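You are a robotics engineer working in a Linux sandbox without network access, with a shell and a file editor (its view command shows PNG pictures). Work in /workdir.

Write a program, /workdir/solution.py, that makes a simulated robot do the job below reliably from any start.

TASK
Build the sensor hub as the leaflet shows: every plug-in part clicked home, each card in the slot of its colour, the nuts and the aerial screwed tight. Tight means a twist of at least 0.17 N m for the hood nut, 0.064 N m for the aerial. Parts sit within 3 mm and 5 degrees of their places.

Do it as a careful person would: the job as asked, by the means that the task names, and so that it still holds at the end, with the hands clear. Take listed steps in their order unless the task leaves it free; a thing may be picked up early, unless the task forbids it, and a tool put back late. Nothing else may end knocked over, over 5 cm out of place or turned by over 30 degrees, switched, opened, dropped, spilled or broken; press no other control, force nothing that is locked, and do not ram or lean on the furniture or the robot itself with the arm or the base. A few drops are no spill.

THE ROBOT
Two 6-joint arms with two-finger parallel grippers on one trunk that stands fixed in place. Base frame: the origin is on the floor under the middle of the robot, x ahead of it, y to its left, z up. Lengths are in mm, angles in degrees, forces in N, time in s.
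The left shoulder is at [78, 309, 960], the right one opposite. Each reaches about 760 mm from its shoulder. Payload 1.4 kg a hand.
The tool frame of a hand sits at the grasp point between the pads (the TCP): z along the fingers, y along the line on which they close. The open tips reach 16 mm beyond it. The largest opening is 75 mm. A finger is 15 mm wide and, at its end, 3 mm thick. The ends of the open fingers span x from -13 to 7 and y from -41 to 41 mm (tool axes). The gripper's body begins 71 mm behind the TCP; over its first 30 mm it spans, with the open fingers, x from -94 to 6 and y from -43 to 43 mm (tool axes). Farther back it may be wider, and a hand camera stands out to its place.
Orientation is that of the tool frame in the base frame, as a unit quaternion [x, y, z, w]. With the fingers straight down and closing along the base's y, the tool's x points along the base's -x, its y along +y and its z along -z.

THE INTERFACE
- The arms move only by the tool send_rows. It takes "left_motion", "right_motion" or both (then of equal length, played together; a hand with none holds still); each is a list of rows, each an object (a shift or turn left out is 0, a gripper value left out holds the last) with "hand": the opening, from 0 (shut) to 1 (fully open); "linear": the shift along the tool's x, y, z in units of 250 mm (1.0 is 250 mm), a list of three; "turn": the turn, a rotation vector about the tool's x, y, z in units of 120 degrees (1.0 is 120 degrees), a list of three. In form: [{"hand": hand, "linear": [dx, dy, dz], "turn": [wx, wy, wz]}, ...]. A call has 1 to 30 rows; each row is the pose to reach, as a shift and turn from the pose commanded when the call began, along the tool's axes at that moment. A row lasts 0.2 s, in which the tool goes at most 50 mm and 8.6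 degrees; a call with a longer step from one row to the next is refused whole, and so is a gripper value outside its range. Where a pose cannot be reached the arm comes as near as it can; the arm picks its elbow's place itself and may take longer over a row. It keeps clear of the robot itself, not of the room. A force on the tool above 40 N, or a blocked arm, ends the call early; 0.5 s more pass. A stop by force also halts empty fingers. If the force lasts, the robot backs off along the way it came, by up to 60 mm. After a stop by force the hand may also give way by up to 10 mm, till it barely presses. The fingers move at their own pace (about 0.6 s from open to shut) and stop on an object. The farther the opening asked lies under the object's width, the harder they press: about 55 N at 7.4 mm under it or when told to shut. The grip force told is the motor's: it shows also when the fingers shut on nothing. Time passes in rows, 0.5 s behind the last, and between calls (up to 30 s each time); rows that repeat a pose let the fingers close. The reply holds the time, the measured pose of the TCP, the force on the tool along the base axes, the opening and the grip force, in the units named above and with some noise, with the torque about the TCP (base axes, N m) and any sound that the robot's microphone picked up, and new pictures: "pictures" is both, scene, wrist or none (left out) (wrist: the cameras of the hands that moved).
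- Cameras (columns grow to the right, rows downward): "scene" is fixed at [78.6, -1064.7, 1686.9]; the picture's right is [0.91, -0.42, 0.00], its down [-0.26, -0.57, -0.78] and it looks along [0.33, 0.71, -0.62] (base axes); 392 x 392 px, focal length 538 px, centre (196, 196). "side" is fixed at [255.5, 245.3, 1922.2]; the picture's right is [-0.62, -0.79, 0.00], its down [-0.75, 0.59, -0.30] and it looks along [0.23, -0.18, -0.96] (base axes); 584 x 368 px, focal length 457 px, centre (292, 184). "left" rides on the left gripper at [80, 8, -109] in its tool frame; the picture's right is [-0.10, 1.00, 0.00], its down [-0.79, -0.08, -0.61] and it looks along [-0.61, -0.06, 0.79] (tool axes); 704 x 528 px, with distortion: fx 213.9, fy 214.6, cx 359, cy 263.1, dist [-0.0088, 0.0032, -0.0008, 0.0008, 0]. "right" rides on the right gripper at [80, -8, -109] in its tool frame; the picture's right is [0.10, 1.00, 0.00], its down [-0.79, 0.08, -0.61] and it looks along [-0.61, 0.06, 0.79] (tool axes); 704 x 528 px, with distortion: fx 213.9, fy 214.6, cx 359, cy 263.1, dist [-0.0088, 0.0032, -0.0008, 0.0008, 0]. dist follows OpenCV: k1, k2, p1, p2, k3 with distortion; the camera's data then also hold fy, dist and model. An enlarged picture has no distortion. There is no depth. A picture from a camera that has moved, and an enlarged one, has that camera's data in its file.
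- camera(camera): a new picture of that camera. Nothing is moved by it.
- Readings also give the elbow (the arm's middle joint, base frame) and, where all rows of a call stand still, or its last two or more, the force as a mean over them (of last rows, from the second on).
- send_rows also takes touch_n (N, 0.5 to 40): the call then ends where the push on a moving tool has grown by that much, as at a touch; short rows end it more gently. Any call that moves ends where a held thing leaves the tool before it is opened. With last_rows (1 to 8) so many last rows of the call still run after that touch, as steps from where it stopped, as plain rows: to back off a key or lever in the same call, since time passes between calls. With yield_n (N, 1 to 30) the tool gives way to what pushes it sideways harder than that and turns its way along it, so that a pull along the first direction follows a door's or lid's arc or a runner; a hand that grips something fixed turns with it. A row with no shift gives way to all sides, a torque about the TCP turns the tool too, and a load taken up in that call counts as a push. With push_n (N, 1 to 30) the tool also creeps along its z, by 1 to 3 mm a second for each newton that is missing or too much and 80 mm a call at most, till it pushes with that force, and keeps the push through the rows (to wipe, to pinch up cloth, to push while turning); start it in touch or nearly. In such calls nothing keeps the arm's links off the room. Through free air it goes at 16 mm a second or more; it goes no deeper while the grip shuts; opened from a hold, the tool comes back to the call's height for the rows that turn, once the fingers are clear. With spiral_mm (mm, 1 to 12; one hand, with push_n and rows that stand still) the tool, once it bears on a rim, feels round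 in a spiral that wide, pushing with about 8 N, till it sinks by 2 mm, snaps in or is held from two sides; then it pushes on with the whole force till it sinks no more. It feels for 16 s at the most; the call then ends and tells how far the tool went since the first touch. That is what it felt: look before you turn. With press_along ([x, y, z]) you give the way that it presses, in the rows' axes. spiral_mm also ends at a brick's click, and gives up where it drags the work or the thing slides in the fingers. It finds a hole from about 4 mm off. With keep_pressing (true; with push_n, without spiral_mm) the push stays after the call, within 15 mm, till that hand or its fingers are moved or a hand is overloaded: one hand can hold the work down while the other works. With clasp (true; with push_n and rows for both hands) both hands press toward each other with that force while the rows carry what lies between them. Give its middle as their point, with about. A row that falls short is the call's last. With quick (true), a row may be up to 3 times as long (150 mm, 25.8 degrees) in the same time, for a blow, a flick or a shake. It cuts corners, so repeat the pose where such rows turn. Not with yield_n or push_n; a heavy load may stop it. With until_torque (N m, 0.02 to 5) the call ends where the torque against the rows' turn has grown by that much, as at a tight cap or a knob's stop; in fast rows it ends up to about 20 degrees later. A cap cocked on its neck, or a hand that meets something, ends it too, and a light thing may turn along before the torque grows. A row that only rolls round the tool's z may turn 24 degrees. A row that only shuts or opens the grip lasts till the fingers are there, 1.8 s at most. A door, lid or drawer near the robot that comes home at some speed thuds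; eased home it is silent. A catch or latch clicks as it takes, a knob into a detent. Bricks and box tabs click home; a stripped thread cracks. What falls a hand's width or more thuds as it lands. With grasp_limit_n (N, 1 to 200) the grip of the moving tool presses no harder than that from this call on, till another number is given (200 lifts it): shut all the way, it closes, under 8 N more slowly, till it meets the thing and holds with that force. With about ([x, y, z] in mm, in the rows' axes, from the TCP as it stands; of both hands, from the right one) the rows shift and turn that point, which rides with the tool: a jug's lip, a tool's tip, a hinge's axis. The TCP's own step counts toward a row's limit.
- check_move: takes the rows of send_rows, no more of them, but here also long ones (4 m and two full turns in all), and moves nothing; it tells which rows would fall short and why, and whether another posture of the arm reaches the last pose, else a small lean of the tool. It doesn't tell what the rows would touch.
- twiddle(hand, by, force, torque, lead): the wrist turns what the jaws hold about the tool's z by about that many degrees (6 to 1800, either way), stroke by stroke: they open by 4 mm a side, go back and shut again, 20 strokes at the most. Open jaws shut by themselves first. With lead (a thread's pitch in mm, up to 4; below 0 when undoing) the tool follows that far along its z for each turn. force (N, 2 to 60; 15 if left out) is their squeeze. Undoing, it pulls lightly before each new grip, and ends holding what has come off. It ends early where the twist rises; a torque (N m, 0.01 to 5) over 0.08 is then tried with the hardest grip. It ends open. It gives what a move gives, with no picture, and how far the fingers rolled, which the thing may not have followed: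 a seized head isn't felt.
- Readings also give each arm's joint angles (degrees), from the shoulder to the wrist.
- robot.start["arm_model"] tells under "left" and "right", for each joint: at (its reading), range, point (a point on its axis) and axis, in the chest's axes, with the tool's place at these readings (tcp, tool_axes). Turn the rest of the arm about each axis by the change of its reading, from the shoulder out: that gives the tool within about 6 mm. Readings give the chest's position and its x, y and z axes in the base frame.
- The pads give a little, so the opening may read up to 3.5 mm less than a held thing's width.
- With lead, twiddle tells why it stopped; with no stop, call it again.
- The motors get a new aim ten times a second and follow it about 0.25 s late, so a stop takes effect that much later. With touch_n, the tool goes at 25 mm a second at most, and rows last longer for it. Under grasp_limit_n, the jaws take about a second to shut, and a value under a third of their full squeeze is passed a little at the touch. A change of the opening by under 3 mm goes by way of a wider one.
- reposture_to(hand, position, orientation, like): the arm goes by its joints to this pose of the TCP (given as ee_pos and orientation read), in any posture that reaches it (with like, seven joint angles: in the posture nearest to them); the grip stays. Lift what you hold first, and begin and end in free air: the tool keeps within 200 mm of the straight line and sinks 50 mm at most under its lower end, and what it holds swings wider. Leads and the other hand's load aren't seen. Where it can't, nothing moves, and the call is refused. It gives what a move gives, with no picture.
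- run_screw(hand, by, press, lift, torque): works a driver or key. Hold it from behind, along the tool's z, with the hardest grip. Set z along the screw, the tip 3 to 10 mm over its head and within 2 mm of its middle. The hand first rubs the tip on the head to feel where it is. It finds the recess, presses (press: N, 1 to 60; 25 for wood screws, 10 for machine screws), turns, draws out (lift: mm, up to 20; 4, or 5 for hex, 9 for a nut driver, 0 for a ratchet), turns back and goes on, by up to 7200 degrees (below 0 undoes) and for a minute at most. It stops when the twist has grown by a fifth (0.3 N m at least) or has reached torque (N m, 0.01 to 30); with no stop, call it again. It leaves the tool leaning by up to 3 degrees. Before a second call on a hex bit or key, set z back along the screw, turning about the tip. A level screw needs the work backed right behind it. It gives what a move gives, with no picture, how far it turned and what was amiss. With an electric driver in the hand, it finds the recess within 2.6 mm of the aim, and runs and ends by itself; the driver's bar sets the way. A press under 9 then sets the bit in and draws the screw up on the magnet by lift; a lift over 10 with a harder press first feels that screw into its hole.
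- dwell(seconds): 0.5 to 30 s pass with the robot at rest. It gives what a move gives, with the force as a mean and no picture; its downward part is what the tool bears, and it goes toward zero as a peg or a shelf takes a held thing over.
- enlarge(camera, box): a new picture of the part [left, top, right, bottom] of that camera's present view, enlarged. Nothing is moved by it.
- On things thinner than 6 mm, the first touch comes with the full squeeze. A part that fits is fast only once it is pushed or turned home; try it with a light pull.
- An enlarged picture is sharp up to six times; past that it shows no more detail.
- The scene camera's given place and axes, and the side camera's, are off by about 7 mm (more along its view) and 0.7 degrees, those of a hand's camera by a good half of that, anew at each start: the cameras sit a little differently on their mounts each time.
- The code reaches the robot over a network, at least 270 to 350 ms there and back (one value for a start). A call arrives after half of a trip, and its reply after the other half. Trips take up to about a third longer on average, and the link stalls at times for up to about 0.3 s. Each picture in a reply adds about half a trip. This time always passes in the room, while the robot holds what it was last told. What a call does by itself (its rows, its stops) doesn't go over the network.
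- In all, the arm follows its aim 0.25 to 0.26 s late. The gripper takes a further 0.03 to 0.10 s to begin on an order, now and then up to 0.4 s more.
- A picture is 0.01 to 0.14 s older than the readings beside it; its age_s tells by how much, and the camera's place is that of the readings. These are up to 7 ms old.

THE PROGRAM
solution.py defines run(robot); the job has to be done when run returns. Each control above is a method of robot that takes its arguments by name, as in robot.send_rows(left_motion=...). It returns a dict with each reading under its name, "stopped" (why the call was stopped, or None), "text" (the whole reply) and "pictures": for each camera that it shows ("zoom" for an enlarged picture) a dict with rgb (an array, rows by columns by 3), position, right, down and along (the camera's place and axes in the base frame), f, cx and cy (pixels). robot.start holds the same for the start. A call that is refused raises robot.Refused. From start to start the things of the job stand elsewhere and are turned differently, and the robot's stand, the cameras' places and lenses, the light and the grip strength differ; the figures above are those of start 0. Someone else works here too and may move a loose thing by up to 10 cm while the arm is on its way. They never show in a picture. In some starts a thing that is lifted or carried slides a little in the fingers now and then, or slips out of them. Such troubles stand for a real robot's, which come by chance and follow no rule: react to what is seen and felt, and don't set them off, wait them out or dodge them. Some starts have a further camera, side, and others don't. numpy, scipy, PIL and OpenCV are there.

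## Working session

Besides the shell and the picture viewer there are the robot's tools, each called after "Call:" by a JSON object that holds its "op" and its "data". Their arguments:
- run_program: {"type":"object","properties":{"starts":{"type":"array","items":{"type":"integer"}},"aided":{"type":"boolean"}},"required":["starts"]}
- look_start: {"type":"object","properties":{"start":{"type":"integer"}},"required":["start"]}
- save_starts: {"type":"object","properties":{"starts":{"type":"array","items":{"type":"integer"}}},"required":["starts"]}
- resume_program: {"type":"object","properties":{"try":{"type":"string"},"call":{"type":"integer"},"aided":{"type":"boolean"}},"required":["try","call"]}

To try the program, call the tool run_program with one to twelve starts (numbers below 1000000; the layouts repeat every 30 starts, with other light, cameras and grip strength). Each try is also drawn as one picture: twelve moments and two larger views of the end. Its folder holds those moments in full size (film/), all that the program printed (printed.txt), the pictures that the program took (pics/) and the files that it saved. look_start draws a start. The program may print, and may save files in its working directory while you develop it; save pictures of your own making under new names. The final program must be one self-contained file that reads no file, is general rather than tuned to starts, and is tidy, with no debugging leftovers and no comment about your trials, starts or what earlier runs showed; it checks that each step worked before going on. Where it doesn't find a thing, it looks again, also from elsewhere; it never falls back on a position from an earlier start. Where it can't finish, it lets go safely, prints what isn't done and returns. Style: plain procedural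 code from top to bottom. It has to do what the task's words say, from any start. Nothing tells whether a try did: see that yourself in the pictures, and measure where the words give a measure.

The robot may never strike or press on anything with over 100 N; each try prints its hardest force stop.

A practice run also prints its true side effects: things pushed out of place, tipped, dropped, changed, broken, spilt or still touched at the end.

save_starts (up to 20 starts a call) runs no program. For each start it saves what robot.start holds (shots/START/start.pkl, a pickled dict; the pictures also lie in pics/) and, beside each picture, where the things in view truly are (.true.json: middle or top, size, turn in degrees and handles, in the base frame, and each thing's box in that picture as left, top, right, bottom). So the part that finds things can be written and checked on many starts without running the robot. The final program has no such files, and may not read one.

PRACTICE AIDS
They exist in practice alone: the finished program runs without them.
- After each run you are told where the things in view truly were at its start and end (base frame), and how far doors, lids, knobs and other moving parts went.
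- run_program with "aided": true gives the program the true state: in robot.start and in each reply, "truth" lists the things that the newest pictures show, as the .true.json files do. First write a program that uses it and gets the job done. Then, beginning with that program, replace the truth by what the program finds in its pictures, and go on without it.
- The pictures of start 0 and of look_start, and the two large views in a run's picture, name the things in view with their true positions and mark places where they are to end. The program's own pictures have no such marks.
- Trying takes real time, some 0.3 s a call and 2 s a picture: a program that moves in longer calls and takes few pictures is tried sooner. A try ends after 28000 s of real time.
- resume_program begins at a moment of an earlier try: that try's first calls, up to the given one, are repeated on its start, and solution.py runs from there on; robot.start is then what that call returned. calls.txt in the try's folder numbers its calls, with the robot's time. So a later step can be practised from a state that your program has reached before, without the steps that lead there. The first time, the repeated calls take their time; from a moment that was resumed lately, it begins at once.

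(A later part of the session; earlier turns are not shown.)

```bash
cd /workdir; cat src/k_handle.py src/l_drag.py
```

```text
# ---------------------------------------------------------------- picking up and putting down

def raised(pose, height):
    return shift(0, 0, height) @ pose


def holding(hand):
    """Whether the fingers still have their thing between them. If not, it counts as lost."""
    arm = ARMS[hand]
    if arm['held'] is not None and arm['width'] < min(3, arm['gripped'] / 2):
        lose(arm['held'])
    return arm['held'] is not None


def see_held(picture, thing, least=0.5):
    """Corrects the pose of a held thing by a picture, also if it has slid in the fingers."""
    if register(picture, thing, least, 20):
        return True
    slid = np.kron(np.eye(2), inv(own_pose(thing))[:3, :3]) * ((5, 0.5, 5, 1, 8, 1) if thing['kind'] not in BIG else (3, 0.5, 3, 0.5, 4, 0.5))
    WORLD['spread'][np.ix_(thing['slots'], thing['slots'])] += slid @ slid.T
    return register(picture, thing, least, 40)


def close_on(hand, thing, hold):
    """Shuts the fingers on a thing. Tells whether they stopped at its width."""
    grip(hand, 0)
    width = ARMS[hand]['width']
    if not (width > 5 if hold['use'] == 'rough' else abs(width + 1 - hold['width']) < 3.5):
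        return False
    off = twist(inv(tool_pose(hand)) @ pose_of(thing) @ hold['pose']) * (1, 0, 1, 0, 1, 0)
    set_pose(thing, tool_pose(hand) @ from_twist(off) @ inv(hold['pose']), np.zeros(6), hand)
    slack = np.kron(np.eye(2), hold['pose'][:3, :3]) * (1, 0.4, 1, 0.7, 1.5, 0.7) * (2 if thing['kind'] in CARDS else 1)
    lever = np.eye(6)
    lever[:3, 3:] = np.cross(apply(hold['pose'], vec(0, 0, 12)), np.radians(np.eye(3))).T
    WORLD['spread'][np.ix_(thing['slots'], thing['slots'])] = lever @ slack @ slack.T @ lever.T
    ARMS[hand].update(held=thing, gripped=width, hold=hold)
    return True


def let_go(hand):
    """Opens the fingers as far as there is room, and lifts them off the thing."""
    arm, thing = ARMS[hand], ARMS[hand]['held']
    width, cloud = max(arm['gripped'], arm['hold']['width']), obstacles()
    spare = next((spare for spare in (14, 10, 7) if clearance(gripper(min(75, width + spare)), tool_pose(hand), cloud) > 0.5), 4)
    set_pose(thing, pose_of(thing), (2, 2, 2, 2, 2, 3))
    arm.update(held=None, sag=arm['sag'] * (thing['kind'] not in BIG))
    play({hand: [arm['q'] + arm['sag']] * 3}, width + spare)
    slide(hand, raised(tool_pose(hand), 45))


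def pick(hand, thing, hold):
    """Takes a thing with a grasp, unless it turns out to lie differently. Tells whether it is in the hand."""
    def tool(height):
        return raised(pose_of(thing) @ hold['pose'], height)
    planned, edgewise, hemmed = tool(0), hold['use'] == 'give', hemmed_in(thing)
    travel(hand, tool(55), hold['opening'])
    if not confirm(hand, thing):
        discover(hand)
        return False
    if norm(twist(inv(planned) @ tool(0)) * (1, 1, 1, 2, 2, 2)) > 30:
        return False
    settle(hand, tool(20), 3, 2)
    if not (observe(hand, thing) or confirm(hand, thing)) or (edgewise and hemmed_in(thing) and not hemmed):
        return False
    thing['failed'].append((hand, hold['pose']))
    settle(hand, tool(4 * edgewise), 1.5, 3)
    if edgewise:
        bear(hand, tool(-1), tool(0)[:3, 3], 0.5)
    sideways, height, _ = miss_of(hand, tool(0), tool(0)[:3, 3])
    if max(sideways, height) > 5.5:
        ARMS[hand]['sag'] = np.zeros(6)
    elif not close_on(hand, thing, hold):
        grip(hand, hold['opening'])
        loosen(thing, looseness(thing['kind']))
    slide(hand, raised(tool_pose(hand), 40))
    if holding(hand):
        thing['failed'].pop()
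    return ARMS[hand]['held'] is not None


def put_down(hand, spot):
    """Sets the held thing down on the bench in a pose, and looks where it stands then."""
    thing, rough = ARMS[hand]['held'], ARMS[hand]['hold']['use'] == 'rough'

    def tool(height):
        return raised(spot @ inv(own_pose(thing)), height)
    travel(hand, tool(30))
    if holding(hand):
        if not rough:
            see_held(snap(hand, corners_of(thing), 15), thing)
        settle(hand, tool(8), 3, 1)
        bear(hand, tool(-2), spot[:3, 3], 0.5)
    if holding(hand):
        let_go(hand)
        thing['failed'] = []
        set_pose(thing, upright(*place_of(thing)[:2], 0, yaw_of(pose_of(thing) @ inv(spot))) @ shift(*-apply(spot, MIDDLES[thing['kind']])[:2], 0)
                 @ spot, looseness(thing['kind']))
        if rough or not confirm(hand, thing):
            thing['found'] = False
            discover(hand)


def meeting_place(giver, takers):
    """Where in the air the other hand can best take the held card, and with which of the grasps (with their costs)."""
    taker, held, side = OTHER[giver], inv(own_pose(ARMS[giver]['held'])), SIDE[giver]
    turns = np.array([pointing(side * yaw, tilt) @ turn(0, 0, roll) for yaw in (-30, 0, 30, 60, 90)
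                      for tilt in range(0, 91, 15) for roll in range(-120, 121, 20)])
    tools = np.concatenate([shift(x, side * y, 940) @ turns for x in (340, 400, 460) for y in (0, 80)])
    options, cloud = [], obstacles()
    for cost, hold in takers:
        giving = tools @ inv(hold['pose']) @ held
        apart = side * ((giving - tools) @ vec(-40, 0, -166, 1))[:, 1]
        costs = (cost + meeting_cost(held, hold) + reach_cost(giver, giving) + reach_cost(taker, tools) + reach_cost(taker, tools @ shift(0, 0, -50))
                 + np.maximum(0, 200 - apart) / 60 + (tools[:, 2, 2] + giving[:, 2, 2] + 2) ** 2)
        options += [(costs[i], giving[i], tools[i], hold) for i in np.argsort(costs)[:12] if costs[i] < np.inf]
    for _, giving, taking, hold in sorted(options, key=first):
        if (min(clearance(gripper(75), pose, cloud) for pose in (giving, taking)) >= 20
                and clearance(WRIST, taking, arm_points(giver, joints_for(giver, giving))) > 10):
            return giving, hold
    return None, None


def hand_over(giver, job):
    """Passes a card that is held by its edges to the other hand, which takes its grip block."""
    taker, card, holds = OTHER[giver], ARMS[giver]['held'], fitting_grasps(job['kind'])
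    see_held(snap(giver, corners_of(card), 15), card)
    costs = fitting_costs(job, holds)[HANDS.index(taker)]
    giving, hold = meeting_place(giver, [(costs[i], holds[i]) for i in np.argsort(costs)[:8] if costs[i] < np.inf])
    if giving is None:
        return False

    def tool(back):
        return pose_of(card) @ hold['pose'] @ shift(0, 0, -back)
    travel(giver, giving)
    if holding(giver):
        see_held(snap(giver, corners_of(card), 15), card)
        travel(taker, tool(60), hold['width'] + 16, alone=False)
    for back in (22, 0):
        if not holding(giver):
            return False
        see_held(snap(taker, corners_of(card), 25), card, 0.42)
        settle(taker, tool(back), 3 if back else 1.2, 3)
    if not close_on(taker, card, hold):
        grip(taker, hold['width'] + 16)
        slide(taker, tool_pose(taker) @ shift(0, 0, -60))
        return False
    ARMS[giver]['held'] = None
    grip(giver, 75)
    slide(giver, tool_pose(giver) @ shift(0, 0, -70))
    return holding(taker)


def set_aside(hand):
    """Puts whatever the hand holds down on a free spot."""
    if holding(hand):
        thing, cloud = ARMS[hand]['held'], obstacles()
        spots, numbers, costs = spots_for(thing, resting_poses(thing['kind'])[:3 if thing['kind'] in CARDS else 5])
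        tools = spots @ inv(own_pose(thing))
        costs += reach_cost(hand, tools) + 10 * (tools[:, 2, 2] + 1) + 5 * ((numbers == 0) == (thing['kind'] in CARDS))
        for i in np.argsort(costs)[:100]:
            if costs[i] < np.inf and crowding(ARMS[hand]['width'] + 12, raised(tools[i], 2), cloud) < np.inf:
                return put_down(hand, spots[i])
        if len(spots):
            put_down(hand, spots[np.argmin(costs)])


def lying_in(outlines, thing):
    """The loose things, besides one, that lie in or beside an area."""
    near = distance_from(footprints(outlines)) < MARGIN
    return [other for other in known(thing, the('chassis')) if not other['home'] and (near & footprints([corners_of(other)])).any()]


def shift_to(spot, hand, thing, hold):
    """Moves a thing to a spot on the bench. A large one first gets room made for it."""
    if thing['kind'] in BIG:
        clear_area([apply(spot, CORNERS[thing['kind']])], thing)
    if thing['found'] and not lying_in([apply(spot, CORNERS[thing['kind']])], thing) and pick(hand, thing, hold):
        put_down(hand, spot)


def clear_area(outlines, owner):
    """Moves the parts out of an area that a thing needs, to where they can be taken for their jobs later."""
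    kept = WORLD['kept']
    WORLD['kept'] = kept + [points + MARGIN * unit(points - points.mean(0)) for points in outlines]
    for _ in range(24):
        for thing in sorted(lying_in(outlines, owner), key=lambda thing: (len(thing['failed']), thing['kind'] not in BIG)):
            jobs = [job for job in JOBS if job['kind'] == thing['kind']]
            cost, hand, hold, spot = plan(thing, jobs[len(jobs) // 2], must_move=True)
            if np.isfinite(cost):
                shift_to(spot, hand, thing, hold)
                break
        else:
            break
    WORLD['kept'] = kept


def fetch(job):
    """Gets a part for a job into a hand, held so that it can go into its place. Gives that hand, or None."""
    for _ in range(10):
        if not search(job['kind']):
            return None
        plans = []
        for thing in sorted((thing for thing in known() if thing['kind'] == job['kind'] and not thing['home']),
                            key=lambda thing: len(thing['failed'])):
            plans.append((*plan(thing, job), thing))
        cost, hand, hold, spot, thing = min(plans, key=first)
        if np.isinf(cost):
            lose(thing)
        elif spot is not None:
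            shift_to(spot, hand, thing, hold)
        elif pick(hand, thing, hold):
            if hold['use'] == 'fit':
                return hand
            if hand_over(hand, job):
                return OTHER[hand]
            set_aside(hand)
    return None


# ---------------------------------------------------------------- drawing the chassis into reach

SOLE = np.array([(x, y, 0.0) for x in (-150, 150) for y in (-80, 80)])
LIFT = 62
LEAD = vec(40, 40, 0, 0, 0, 15)


def hub_cost(x, y, yaw):
    """How badly the hands reach the screws, and the sockets from the front, with the chassis at a place."""
    hub = upright(x, y, TABLE, yaw)
    screws = apply(hub, np.array([on_chassis(job)[:3, 3] for job in JOBS if job['kind'] in SCREWED]))
    reach = np.min([np.linalg.norm((screws - shoulder(hand)[:3, 3])[:, :2], axis=1) for hand in HANDS], 0)
    return ((np.maximum(0, reach - 435) / 22) ** 2).sum() + (wrap(yaw + 90) / 20) ** 2 + (y / 150) ** 2 + (max(0, 410 - x) / 30) ** 2


def way_between(*stops):
    """Poses of the chassis, a short step apart, through stops (x, y, yaw)."""
    places = [place for a, b in zip(stops, stops[1:]) for place in np.linspace(a, b, int(norm((b - a) * (1, 1, 2.5)) / 15) + 2)[1:]]
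    return [upright(x, y, TABLE, yaw) for x, y, yaw in places]


def swept(way):
    return [apply(pose, SOLE) for pose in way]


def chassis_way():
    """The best way for the chassis to a place where all work on it is in reach, with few parts to clear from it."""
    pose = pose_of(the('chassis'))
    start = vec(*pose[:2, 3], yaw_of(pose))
    fixed = ~WORLD['bench'] & ~footprints([apply(pose, SOLE)])
    outlines = [(8 if thing['kind'] in RAISED else 4 if thing['kind'] == 'hood' else 0.3,
                 np.nonzero(distance_from(footprints([corners_of(thing)])) < MARGIN + 2)) for thing in known(the('chassis'))]

    def trouble(way):
        area = footprints(swept(way))
        return (area & fixed).sum() / 12 + sum(price for price, cells in outlines if area[cells].any())
    goals = sorted((hub_cost(*goal), goal) for goal in itertools.product(range(380, 541, 8), range(-200, 201, 20), range(-130, -49, 10)))
    goals = sorted((cost + trouble([upright(x, y, TABLE, yaw)]), cost, (x, y, yaw)) for cost, (x, y, yaw) in goals[:1500])
    best = hub_cost(*start) - 1.5, []
    for least, cost, (x, y, yaw) in goals[:60]:
        for angle in [angle for angle in wrap(yaw - start[2]) + vec(-360, 0, 360) if abs(angle) < 230 and least < best[0]]:
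            goal = vec(x, y, start[2] + angle)
            for early in ((1, 1, 1), (1, 0, 0), (0, 1, 0), (1, 1, 0), (1, 0, 1), (0, 0, 1)):
                way = way_between(start, np.where(early, goal, start), goal)
                best = min(best, (cost + trouble(way) + len(way) / 25, way), key=first)
    return best[1]


def post_holds(way):
    """For each hand a grasp on one of the chassis's posts, and how many steps of the way both can follow."""
    cloud, way = obstacles(the('chassis')), np.array([pose_of(the('chassis'))] + way)
    way = way[np.maximum.accumulate([abs(yaw_of(inv(way[0]) @ pose)) for pose in way]) < 55]
    holds = {post: [(pinch(*post, PLATE + 35, heading, tilt), tilt) for heading in range(0, 360, 15) for tilt in range(0, 49, 8)] for post in POSTS}
    costs = {(hand, post): np.array([np.maximum.accumulate(np.maximum(reach_cost(hand, way @ hold), reach_cost(hand, raised(way @ hold, LIFT))))
                                     + (tilt / 30) ** 2 for hold, tilt in holds[post]]) for hand in HANDS for post in POSTS}
    for steps in sorted({len(way) - 1, *range(2, len(way) - 1, 2)} - {0}, reverse=True):
        stops, options = way[[0, steps // 2, steps]], []
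        for hand, post in zip(HANDS, sorted(POSTS, key=lambda post: -apply(stops[1], vec(*post, 0))[1])):
            ranked = [(costs[hand, post][i, steps], holds[post][i][0]) for i in np.argsort(costs[hand, post][:, steps])]
            options.append([(cost, hold) for cost, hold in ranked[:40] if cost < np.inf
                            and min(clearance(gripper(40), pose @ hold, cloud, 4) for pose in stops) > 3])
        for (_, left), (_, right) in sorted(itertools.product(*options), key=lambda pair: pair[0][0] + pair[1][0])[:300]:
            if all(arm_gap('left', joints_for('left', raised(pose @ left, a)), joints_for('right', raised(pose @ right, b))) > 40
                   for a, b in ((0, 0), (0, LIFT), (LIFT, LIFT)) for pose in stops):
                return {'left': left, 'right': right}, steps
    return None, 0


def drag(way):
    """Takes the chassis by its posts and slides it along as much of the way as one grasp allows."""
    chassis = the('chassis')
    holds, steps = post_holds(way)
    if steps < 1:
        return
    for hand in HANDS:
        park(hand)
    for hand in HANDS:
        planned = pose_of(chassis)
        travel(hand, raised(planned @ holds[hand], LIFT), 40, alone=False)
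        discover(hand)
        if not (observe(hand, chassis) or confirm(hand, chassis)):
            return
        if norm(twist(inv(planned) @ pose_of(chassis))) > 20 or lying_in(swept(way[:steps]), chassis):
            return
    for hand in HANDS:
        settle(hand, pose_of(chassis) @ holds[hand], 2.5, 3)
    call('send_rows', left_motion=[{'hand': 0}], right_motion=[{'hand': 0}])
    holds = {hand: inv(pose_of(chassis)) @ tool_pose(hand) for hand in HANDS}

    def dragged():
        ends = [(tool_pose(hand)[:2, 3] @ (1, 1j), holds[hand][:2, 3] @ (1, 1j)) for hand in HANDS]
        spin = (ends[0][0] - ends[1][0]) / (ends[0][1] - ends[1][1])
        middle = (ends[0][0] + ends[1][0] - spin / abs(spin) * (ends[0][1] + ends[1][1])) / 2
        return upright(middle.real, middle.imag, TABLE, np.degrees(np.angle(spin)))
    if all(ARMS[hand]['width'] > 5 for hand in HANDS):
        lead, parts = np.eye(4), np.array_split(np.array(way[:steps]), 1 + steps // 5)
        for part in parts + [parts[-1][-1:]] * 3:
            if not play({hand: paced(hand, [aim_of(hand)] + [limited(joints_for(hand, pose @ lead @ holds[hand])) + ARMS[hand]['sag']
                                                             for pose in part], 10) for hand in HANDS}):
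                break
            if norm(twist(inv(dragged()) @ way[steps - 1]) * (1, 1, 1, 2, 2, 2)) < 6:
                break
            lead = from_twist(np.clip(twist(lead) + 0.8 * twist(inv(dragged()) @ part[-1]), -LEAD, LEAD))
        play({hand: paced(hand, [aim_of(hand), ARMS[hand]['q']], 10) for hand in HANDS})
        set_pose(chassis, dragged(), (8, 8, 0.3, 0.1, 0.1, 4))
    call('send_rows', left_motion=[{'hand': 0.55}], right_motion=[{'hand': 0.55}])
    play({hand: leading(hand, line(hand, raised(tool_pose(hand), LIFT)), 25) for hand in HANDS})
    for hand in HANDS:
        observe(hand, chassis)


def place_chassis():
    for _ in range(9):
        way = chassis_way() if search('chassis') else []
        if not way:
            break
        WORLD['goal'] = way[-1]
        clear_area(swept(way), the('chassis'))
        drag(way)
    WORLD.pop('goal', None)
```

```bash
cd /workdir; cat src/m_build.py src/n_main.py dev/dbg.py dev/t9.py
```

```text
# ---------------------------------------------------------------- building the hub

# How high over its place a part first meets what guides it there, and below which height it is past that.
RIMS = {'board': (6.5, 2.5), 'hood': (14, 5), 'nut': (14, 11), 'aerial': (8.5, 6.7),
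        **{kind: (SOCKETS[kind][2], SOCKETS[kind][2] + 2) for kind in SOCKETS}, **{colour: (20, 11) for colour in CARDS}}
NUDGES = [(0, 0), (0, 0), (0, 0), (1.2, 0), (-1.2, 0), (0, 1.2), (0, -1.2)]
# For what is screwed on: the grip under which the fingers slip when it is tight, and the twist to reach.
TIGHT = {'nut': (16, 0.3), 'aerial': (12, 0.15)}


def goal_of(job):
    return pose_of(the(job['base'])) @ job['pose']


def see_hub(picture, job):
    """Corrects the poses of the hub's large parts by a picture. Tells whether the one that a job builds on was seen."""
    seen = {kind: register(picture, the(kind)) for kind in BIG[::-1] if kind == 'chassis' or the(kind)['home']}
    return seen[job['base']]


def look_at_job(hands, job, thing):
    """Looks at a job's place and its part with each of the hands. Tells whether both were seen."""
    base = part = False
    for hand in hands:
        big = job['kind'] in BIG
        picture = snap(hand, corners_of(the('chassis')) if big else np.array([goal_of(job)[:3, 3], place_of(thing)]), 10 if big else 60)
        if not (seen := see_hub(picture, job)) and hand == hands[-1] and not base:
            loosen(the('chassis'), (15, 15, 0, 0, 0, 5))
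            seen = see_hub(picture, job)
        base |= seen
        part |= see_held(picture, thing) if thing['hand'] else register(picture, thing)
    return base and part


def height_over(job, thing):
    return apply(inv(goal_of(job)), pose_of(thing)[:3, 3])[2]


def turning_range(hand, job):
    """The longest run of headings, clockwise, through which the hand can turn the held part on its thread."""
    thing, angles = ARMS[hand]['held'], np.arange(360, -360, -5)
    tools = np.array([goal_of(job) @ upright(0, 0, 2, angle) @ inv(own_pose(thing)) for angle in angles])
    runs = np.split(angles, np.flatnonzero(np.maximum(reach_cost(hand, tools), reach_cost(hand, raised(tools, 15))) > 2.5))
    return max((run[1:] for run in runs), key=len)


def way_round(hand, job):
    """Which way round the held part is to go on: a nut at the start of a stroke, a fuse as suits the hand."""
    if job['kind'] in SCREWED:
        return turn(0, 0, next(iter(turning_range(hand, job)), 0))
    turns, cloud = [turn(0, 0, angle) for angle in range(0, 360, SYMMETRY.get(job['kind'], 360))], obstacles()
    tools = [goal_of(job) @ way @ inv(own_pose(ARMS[hand]['held'])) for way in turns]
    return turns[np.argmin([reach_cost(hand, pose) + min(9, crowding(ARMS[hand]['width'] + 4, pose, cloud, 2.5)) for pose in tools])]


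def line_up(hand, job, tool):
    """Brings the held part to a little over its place, by sight. Gives the hands that watch, or none if it was not seen."""
    kind, hands = job['kind'], [hand]
    heights = (100, 55, 22) if kind == 'hood' else (90, 45, 14) if kind == 'board' else RIMS[kind][0] + vec(35, 8)
    loosen(the('chassis'), (0.3, 0.3, 0, 0, 0, 0.1))
    travel(hand, tool(heights[0]))
    if kind in BIG + CARDS and holding(hand):
        target = apply(goal_of(job), vec(60 * SIDE[hand] * (kind in BIG), 0, 25))
        if (view := viewpoint(OTHER[hand], target, 260 if kind in BIG else 190, 55)) is not None:
            travel(OTHER[hand], view, 75, alone=False)
            hands.append(OTHER[hand])
    for height in heights[1:]:
        if not (holding(hand) and look_at_job(hands, job, ARMS[hand]['held'])):
            return []
        settle(hand, tool(height), 2, 2, goal_of(job)[:3, 3])
    return hands


def feel_round(hand, point, toward, size):
    """Rubs the held part on what holds it up, in a widening spiral that starts toward its place, so that it drops in."""
    aim, give, shares = aim_of(hand), yielding(hand, point), np.linspace(0, 1, 24)
    pushes = (1.2 + 1.6 * shares) * np.exp(1j * (np.arctan2(toward[1], toward[0]) + 5 * np.pi * shares))
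    torques = np.abs(pushes) * size / 1200 * np.sin(8 * np.pi * shares)
    play({hand: [aim + give @ (push.real, push.imag, 0, 0, 0, torque) for push, torque in zip(pushes, torques)] + [aim] * 2})


def enter(hand, job, tool):
    """Lowers the held part into what guides it to its place. Tells whether it went in."""
    thing, point, (rim, past) = ARMS[hand]['held'], goal_of(job)[:3, 3], RIMS[job['kind']]
    size = 115 if job['kind'] in BIG else 30
    settle(hand, tool(rim), 0.8 if job['kind'] in SOCKETS else 0.55, 5, point + (0, 0, rim), 3, size)
    bear(hand, tool(0 if job['kind'] not in SCREWED else past - 6), point, 2.5, 6)
    if height_over(job, thing) > past:
        feel_round(hand, point, point - pose_of(thing)[:3, 3], size)
    return height_over(job, thing) < past and norm((pose_of(thing)[:3, 3] - point)[:2]) < 3


def clicked(since):
    return WORLD['heard'][since:][-1:] == ['snap']


def push_home(hand, job, tool, since):
    """Bears down on a plug-in part, harder each time, till it has clicked."""
    rest, give = joints_for(hand, tool(0)) + ARMS[hand]['sag'], -yielding(hand, goal_of(job)[:3, 3])[:, 2]
    for force in (18, 24, 29):
        if not clicked(since):
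            play({hand: [rest + give * part for part in [*np.linspace(4, force, 8), force, *np.linspace(force, 3, 5)]]})
    return clicked(since)


def twist_of(hand):
    """The torque that the wrist's roll joint exerts beyond its friction."""
    arm = ARMS[hand]
    return np.radians(abs(arm['aim'] - arm['q'] - arm['sag'])[5] - arm['friction'][5]) * STIFFNESS[5]


def screw_home(hand, job):
    """Turns a nut or the aerial down its thread stroke by stroke, with a grip that slips once it is tight."""
    thing, (squeeze, wanted), point = ARMS[hand]['held'], TIGHT[job['kind']], goal_of(job)[:3, 3]
    angles, hold, width = turning_range(hand, job), inv(own_pose(thing)), ARMS[hand]['width']
    angles = np.linspace(angles[0], angles[-1], len(angles) // 4 + 2)

    def stroke(height):
        return [joints_for(hand, goal_of(job) @ upright(0, 0, height, angle) @ hold) for angle in angles]
    height, tight = height_over(job, thing), 0
    for _ in range(int(3600 / np.ptp(angles)) + 2):
        grip(hand, 0, grasp_limit_n=squeeze)
        if abs(ARMS[hand]['width'] - width) > 4:
            break
        aims = leading(hand, stroke(height), 130)
        play({hand: aims[:1] + list(aims[1:] - 1.5 * yielding(hand, point)[:, 2])}, quick=True)
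        tight = (tight + 1) * (twist_of(hand) > wanted)
        if tight == 2:
            break
        height = 1.5
        grip(hand, width + 26)
        follow(hand, stroke(9)[::-1], 130, quick=True)
        settle(hand, tool_pose(hand, stroke(height)[0]), 1.5, 3)
    grip(hand, width + 10, grasp_limit_n=200)
    return tight == 2


def lies_home(hands, job, thing):
    """Looks whether a large part has come down in its place."""
    loosen(thing, (1, 1, 2, 1, 1, 1))
    corners = CORNERS[job['kind']]
    return look_at_job(hands, job, thing) and np.abs(apply(inv(goal_of(job)) @ pose_of(thing), corners) - corners).max() < 3


def fit_in(hand, job):
    """Puts the held part in its place, and lets go of it once it is home."""
    thing, kind, way, nudge = ARMS[hand]['held'], job['kind'], way_round(hand, job), (0, 0)

    def tool(height):
        return goal_of(job) @ shift(*nudge, height) @ way @ inv(own_pose(thing))
    hands = line_up(hand, job, tool)
    for nudge in NUDGES:
        since = len(WORLD['heard'])
        if not (hands and holding(hand) and look_at_job(hands, job, thing)):
            return
        if enter(hand, job, tool):
            job['done'] = (lies_home(hands, job, thing) if kind in BIG else screw_home(hand, job) if kind in SCREWED
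                           else push_home(hand, job, tool, since))
        if job['done'] or clicked(since):
            let_go(hand)
            turned = yaw_of(inv(goal_of(job)) @ pose_of(thing))
            slack = (0.5, 0.5, 0.3, 0.1, 0.1, 0.2) if kind in BIG else (0.3, 0.3, 0.5, 1, 1, 1)
            set_pose(thing, goal_of(job) @ turn(0, 0, turned - wrap(turned, SYMMETRY.get(kind, 360))), slack, home=True)
            job['done'] = True
            return
        if ARMS[hand]['width'] > ARMS[hand]['gripped'] + 5:
            let_go(hand)
            return lose(thing)
        slide(hand, raised(tool_pose(hand), max(3, RIMS[kind][0] + 7 - height_over(job, thing))), pace=12)


def do_job(job):
    for _ in range(4):
        hand = None if job['done'] else fetch(job)
        if hand is None:
            break
        fit_in(hand, job)
        set_aside(hand)


def prepare():
    pictures = survey(lambda: False)
    look_round([thing['kind'] for thing in THINGS if not thing['found']], lambda: len(known()) == len(THINGS))
    if search('chassis'):
        map_table(pictures)


def attempt(step, *arguments):
    """Runs a step. If the robot refuses a call in it, the hands put down what they hold."""
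    for action in (lambda: step(*arguments), clear_hands):
        try:
            return action()
        except WORLD['robot'].Refused as refusal:
            print('Refused:', refusal)
            for arm in ARMS.values():
                arm['synced'] = False


def clear_hands():
    for hand in HANDS:
        set_aside(hand)
    for hand in HANDS:
        park(hand)


def run(robot):
    begin(robot)
    attempt(prepare)
    if the('chassis')['found']:
        attempt(place_chassis)
        for job in JOBS:
            attempt(do_job, job)
    attempt(clear_hands)
    undone = [job['kind'] for job in JOBS if not job['done']]
    print('Not done: ' + ', '.join(undone) if undone else 'The hub is built.')


# ---------------------------------------------------------------- DEV
import pickle, time, os, traceback, json
np.set_printoptions(precision=2, suppress=True, linewidth=220)
DBG = {'n': 0, 'pic': 0, 'log': None, 'calls': []}
def log(*a):
    if DBG['log'] is None: DBG['log'] = open('log.txt', 'w')
    print(f"[{DBG['n']}]", *a, file=DBG['log'], flush=True)
def extra(r):
    return ' | '.join(l for l in r['text'].split('\n') if (not l.startswith(('left', 'right', 'time', 'chest')) or 'hand out' in l) and 'of its own' not in l)
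_call = call
class TimeUp(BaseException): pass
def call(name, **kw):
    if now() > DBG.get('cap', 1e9): DBG['cap'] = 1e9; raise TimeUp()
    try: r = _call(name, **kw)
    except Exception as e:
        DBG['n'] += 1; log('REFUSED', name, str(e)[:200]); raise
    DBG['n'] += 1; DBG['r'] = r if 'left_ee_pos' in r else DBG.get('r')
    DBG['calls'].append((name, {k: v for k, v in kw.items() if not k.endswith('motion')}, {k: v for k, v in r.items() if k not in ('pictures', 'text')}, {h: dict(q=ARMS[h]['q'], aim=ARMS[h].get('aim')) for h in HANDS}))
    if extra(r) or r.get('stopped'): log('   >', name, r.get('stopped'), extra(r))
    return r
_enlarged = enlarged
def enlarged(hand, corners):
    p = _enlarged(hand, corners); p['n'] = DBG['n']
    cv2.imwrite(f"p{p['n']:04d}.jpg", p['rgb'][..., ::-1], [cv2.IMWRITE_JPEG_QUALITY, 96, cv2.IMWRITE_JPEG_SAMPLING_FACTOR, cv2.IMWRITE_JPEG_SAMPLING_FACTOR_444])
    pickle.dump({**{k: v for k, v in p.items() if k != 'rgb'}, 'fits': [], 'arms': {h: (ARMS[h]['q'], ARMS[h]['width']) for h in HANDS}}, open(f"p{p['n']:04d}.pkl", 'wb'))
    return p
_fit = fit
def fit(picture, shape, guess, spread, others=(), search=12, start=None):
    r = _fit(picture, shape, guess, spread, others, search, start); DBG['fit'] = (guess, spread, others, search, r); return r
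_fit.last = None
_correct = correct
def correct(rates, residual, noise, gate):
    DBG['chi'] = residual @ np.linalg.inv(rates @ WORLD['spread'] @ rates.T + noise) @ residual
    return _correct(rates, residual, noise, gate)
def kind_of(shape): return next((k for k, s in SHAPES.items() if s is shape), None)
_measure = measure
def measure(picture, shape, function, slots, others, *a, **k):
    DBG['chi'] = -1; t = time.process_time(); ok = _measure(picture, shape, function, slots, others, *a, **k)
    guess, spread, others, search, (pose, share, found, noise) = DBG['fit']
    log(f"   see p{picture.get('n')} {picture['hand'][0]} {kind_of(shape)} {'ok' if ok else 'NO'} sh {share:.2f} chi {DBG['chi']:.0f} srch {search:.0f} d", twist(inv(guess) @ pose).round(1), 'sd', np.sqrt(np.diag(noise)).round(1), f'{time.process_time() - t:.1f}s')
    name = f"p{picture.get('n', 0):04d}.pkl"
    if os.path.exists(name):
        d = pickle.load(open(name, 'rb')); d['fits'].append(dict(kind=kind_of(shape), guess=guess, spread=spread, search=search, pose=pose, share=share, ok=ok, others=[(kind_of(s), T, len(s)) for s, T in others])); pickle.dump(d, open(name, 'wb'))
    return ok
def checkpoint(name):
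    pickle.dump(({k: v for k, v in WORLD.items() if k != 'robot'}, ARMS, THINGS, DBG['n']), open(f'ck_{name}.pkl', 'wb')); pickle.dump([j['done'] for j in JOBS], open(f'jobs_{name}.pkl', 'wb')); log('CHECKPOINT', name, DBG['n'])
def restore(robot, path):
    w, a, t, DBG['n'] = pickle.load(open(path, 'rb')); WORLD.update(w, robot=robot); ARMS.update({h: {'friction': FRICTION, **v} for h, v in a.items()}); THINGS[:] = t
    for j, d in zip(JOBS, pickle.load(open(path.replace('ck_', 'jobs_'), 'rb'))): j['done'] = d
_recognise = recognise
def recognise(picture, thing, poses):
    t = time.process_time(); ok = _recognise(picture, thing, poses)
    log(f"  recog p{picture.get('n')} {thing['kind']} {len(poses)} {'YES' if ok else 'no'}", *([place_of(thing).round(), round(yaw_of(pose_of(thing))), round(lean_of(pose_of(thing)))] if ok else [p[:3, 3].round() for p in poses[:1]]), f'{time.process_time() - t:.1f}s')
    name = f"p{picture.get('n', 0):04d}.pkl"; d = pickle.load(open(name, 'rb'))
    d.setdefault('recog', []).append(dict(kind=thing['kind'], poses=poses, ok=ok, camera=camera_pose(picture['hand'], picture['q']))); pickle.dump(d, open(name, 'wb'))
    return ok
def force(hand):
    r = DBG['r']; return np.array(r.get(hand + '_mean force', r[hand + '_contact_force']))
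def run(robot):
    try: main(robot)
    except TimeUp: log('TIME UP'); print('TIME UP; done:', *[j['kind'] for j in JOBS if j['done']])
    except Exception: log(traceback.format_exc()); print("CRASH", traceback.format_exc()[-90:])
    finally: pickle.dump(DBG['calls'], open('calls.pkl', 'wb')); checkpoint('end')
def now(): return DBG['r']['time'] if DBG.get('r') else 0
def traced(name, before=None, after=None):
    g = globals()[name]
    def f(*a, **k):
        if before: log(f't{now():.0f} {name}', before(*a, **k))
        r = g(*a, **k)
        if after: log(f't{now():.0f}   {name} ->', after(r, *a, **k))
        return r
    globals()[name] = f
def pz(P): return f'{P[:3, 3].round(1)} yaw {yaw_of(P):.1f} lean {lean_of(P):.1f}'
def rel(job, thing): return twist(inv(goal_of(job)) @ pose_of(thing)).round(1)
traced('pick', lambda h, t, g: f"{h} {t['kind']} {g['use']} w{g['width']:.0f} open{g['opening']:.0f} tilt{180 - lean_of(pose_of(t) @ g['pose']):.0f} at {pz(pose_of(t))} q{joints_for(h, pose_of(t) @ g['pose']).round()}", lambda r, h, t, g: f"{r} width {ARMS[h]['width']}")
traced('put_down', lambda h, s: f"{h} {pz(s)}")
traced('close_on', None, lambda r, h, t, g: f"{r} width {ARMS[h]['width']} of {g['width']:.1f}")
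traced('hand_over', lambda h, j: h, lambda r, *a: r)
traced('confirm', None, lambda r, h, t: f"{t['kind']} {r}")
traced('lose', lambda t: f"{t['kind']} {place_of(t).round()}")
traced('drag', lambda w: f"{pz(pose_of(the('chassis')))} to {pz(w[-1])}", lambda r, w: pz(pose_of(the('chassis'))))
traced('line_up', lambda h, j, t: f"{h} {j['kind']} goal {pz(goal_of(j))}", lambda r, h, j, t: f"{r} {rel(j, ARMS[h]['held']) if ARMS[h]['held'] else ''} q{ARMS[h]['q'].round()}")
traced('settle', None, lambda r, h, p, w, t, point=None, *a: f"{vec(*miss_of(h, p, p[:3, 3] if point is None else point)).round(1)} F{force(h).round()}")
traced('bear', None, lambda r, h, p, point, *a: f"{vec(*miss_of(h, p, point)).round(1)} F{force(h).round()}")
traced('feel_round', lambda h, p, t, s: f"from {-t.round(1)}")
traced('enter', None, lambda r, h, j, t: f"{j['kind']} {r} {rel(j, ARMS[h]['held'])}")
traced('push_home', None, lambda r, h, j, *a: f"{r} {rel(j, ARMS[h]['held'])}")
traced('lies_home', None, lambda r, h, j, t: f"{r} {rel(j, t)}")
traced('screw_home', lambda h, j: f"range {turning_range(h, j)[[0, -1]]}", lambda r, h, j: f"{r}")
traced('twist_of', None, lambda r, h: f"{r:.2f} lag {(ARMS[h]['aim'] - ARMS[h]['q'] - ARMS[h]['sag']).round(1)} F{force(h).round()} T{DBG['r'][h + '_wrist_torque']} z {tool_pose(h)[:3, 3].round(1)} w {ARMS[h]['width']} g {DBG['r'][h + '_grasp_force']}")
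traced('do_job', lambda j: f"===== {j['kind']} {j['pose'][:2, 3]}", lambda r, j: f"{j['kind']} DONE={j['done']} cpu {time.process_time():.0f}")
traced('set_aside', lambda h: ARMS[h]['held'] and ARMS[h]['held']['kind'])
traced('viewpoint', None, lambda r, *a, **k: r is not None)
def start_no(): return int(os.getcwd().split('start')[-1].split('_')[0])
def do_jobs(kinds=None):
    for i, job in enumerate(JOBS):
        if not job['done'] and (kinds is None or job['kind'] in kinds):
            do_job(job); checkpoint(f'j{i:02d}')
    for hand in HANDS: park(hand)
    print('t', round(now()), 'cpu', round(time.process_time()), 'not:', *[j['kind'] for j in JOBS if not j['done'] and (kinds is None or j['kind'] in kinds)])
def screw_home(hand, job):
    thing, (squeeze, wanted), point = ARMS[hand]['held'], TIGHT[job['kind']], goal_of(job)[:3, 3]
    angles, hold, width = turning_range(hand, job), inv(own_pose(thing)), ARMS[hand]['width']
    log('SCREW range', angles[[0, -1]], 'h', height_over(job, thing), 'q', ARMS[hand]['q'].round(), 'w', width)
    angles = np.linspace(angles[0], angles[-1], len(angles) // 4 + 2)
    def stroke(height):
        return [joints_for(hand, goal_of(job) @ upright(0, 0, height, angle) @ hold) for angle in angles]
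    height, tight = height_over(job, thing), 0
    first_nut = job['kind'] == 'nut' and not any(j['done'] for j in JOBS if j['kind'] == 'nut')
    forces = [squeeze] * (int(3000 / np.ptp(angles)) + 2); n0 = len(forces)
    if not first_nut: forces += [8, 12, 16, 22, 30, 40, 200]
    i = 0; since = len(WORLD['heard'])
    while i < len(forces):
        grip(hand, 0, grasp_limit_n=forces[i])
        log('  gripped', ARMS[hand]['width'], DBG['r'][hand + '_grasp_force'], 'off', (tool_pose(hand) @ inv(hold))[:3, 3].round(1) - point.round(1))
        if abs(ARMS[hand]['width'] - width) > 4: break
        aims = leading(hand, stroke(height), 130)
        play({hand: aims[:1] + list(aims[1:] - 1.5 * yielding(hand, point)[:, 2])}, quick=True)
        log('stroke', i, forces[i], 'off', (tool_pose(hand) @ inv(hold))[:3, 3].round(1) - point.round(1)); t = twist_of(hand); tight = (tight + 1) * (t > 0.6 * wanted)
        i = max(i + 1, n0 * (tight >= 3))
        height = 1.5
        grip(hand, width + 26)
        snap(hand, point + (0, 0, 10), 25)
        if 'crack' in WORLD['heard'][since:] or i >= len(forces): break
        follow(hand, stroke(9)[::-1], 130, quick=True)
        settle(hand, tool_pose(hand, stroke(height)[0]), 1.5, 3)
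    grip(hand, width + 10, grasp_limit_n=200)
    return True
def main(robot):
    n = start_no(); DBG['cap'] = 1000
    begin(robot); log(os.getcwd()); prepare(); checkpoint('survey')
    place_chassis(); checkpoint('placed')
    do_jobs(('hood', 'nut', 'aerial') if n >= 120 else ('board',) + CARDS if n % 2 else ('board',) + tuple(SOCKETS))
```

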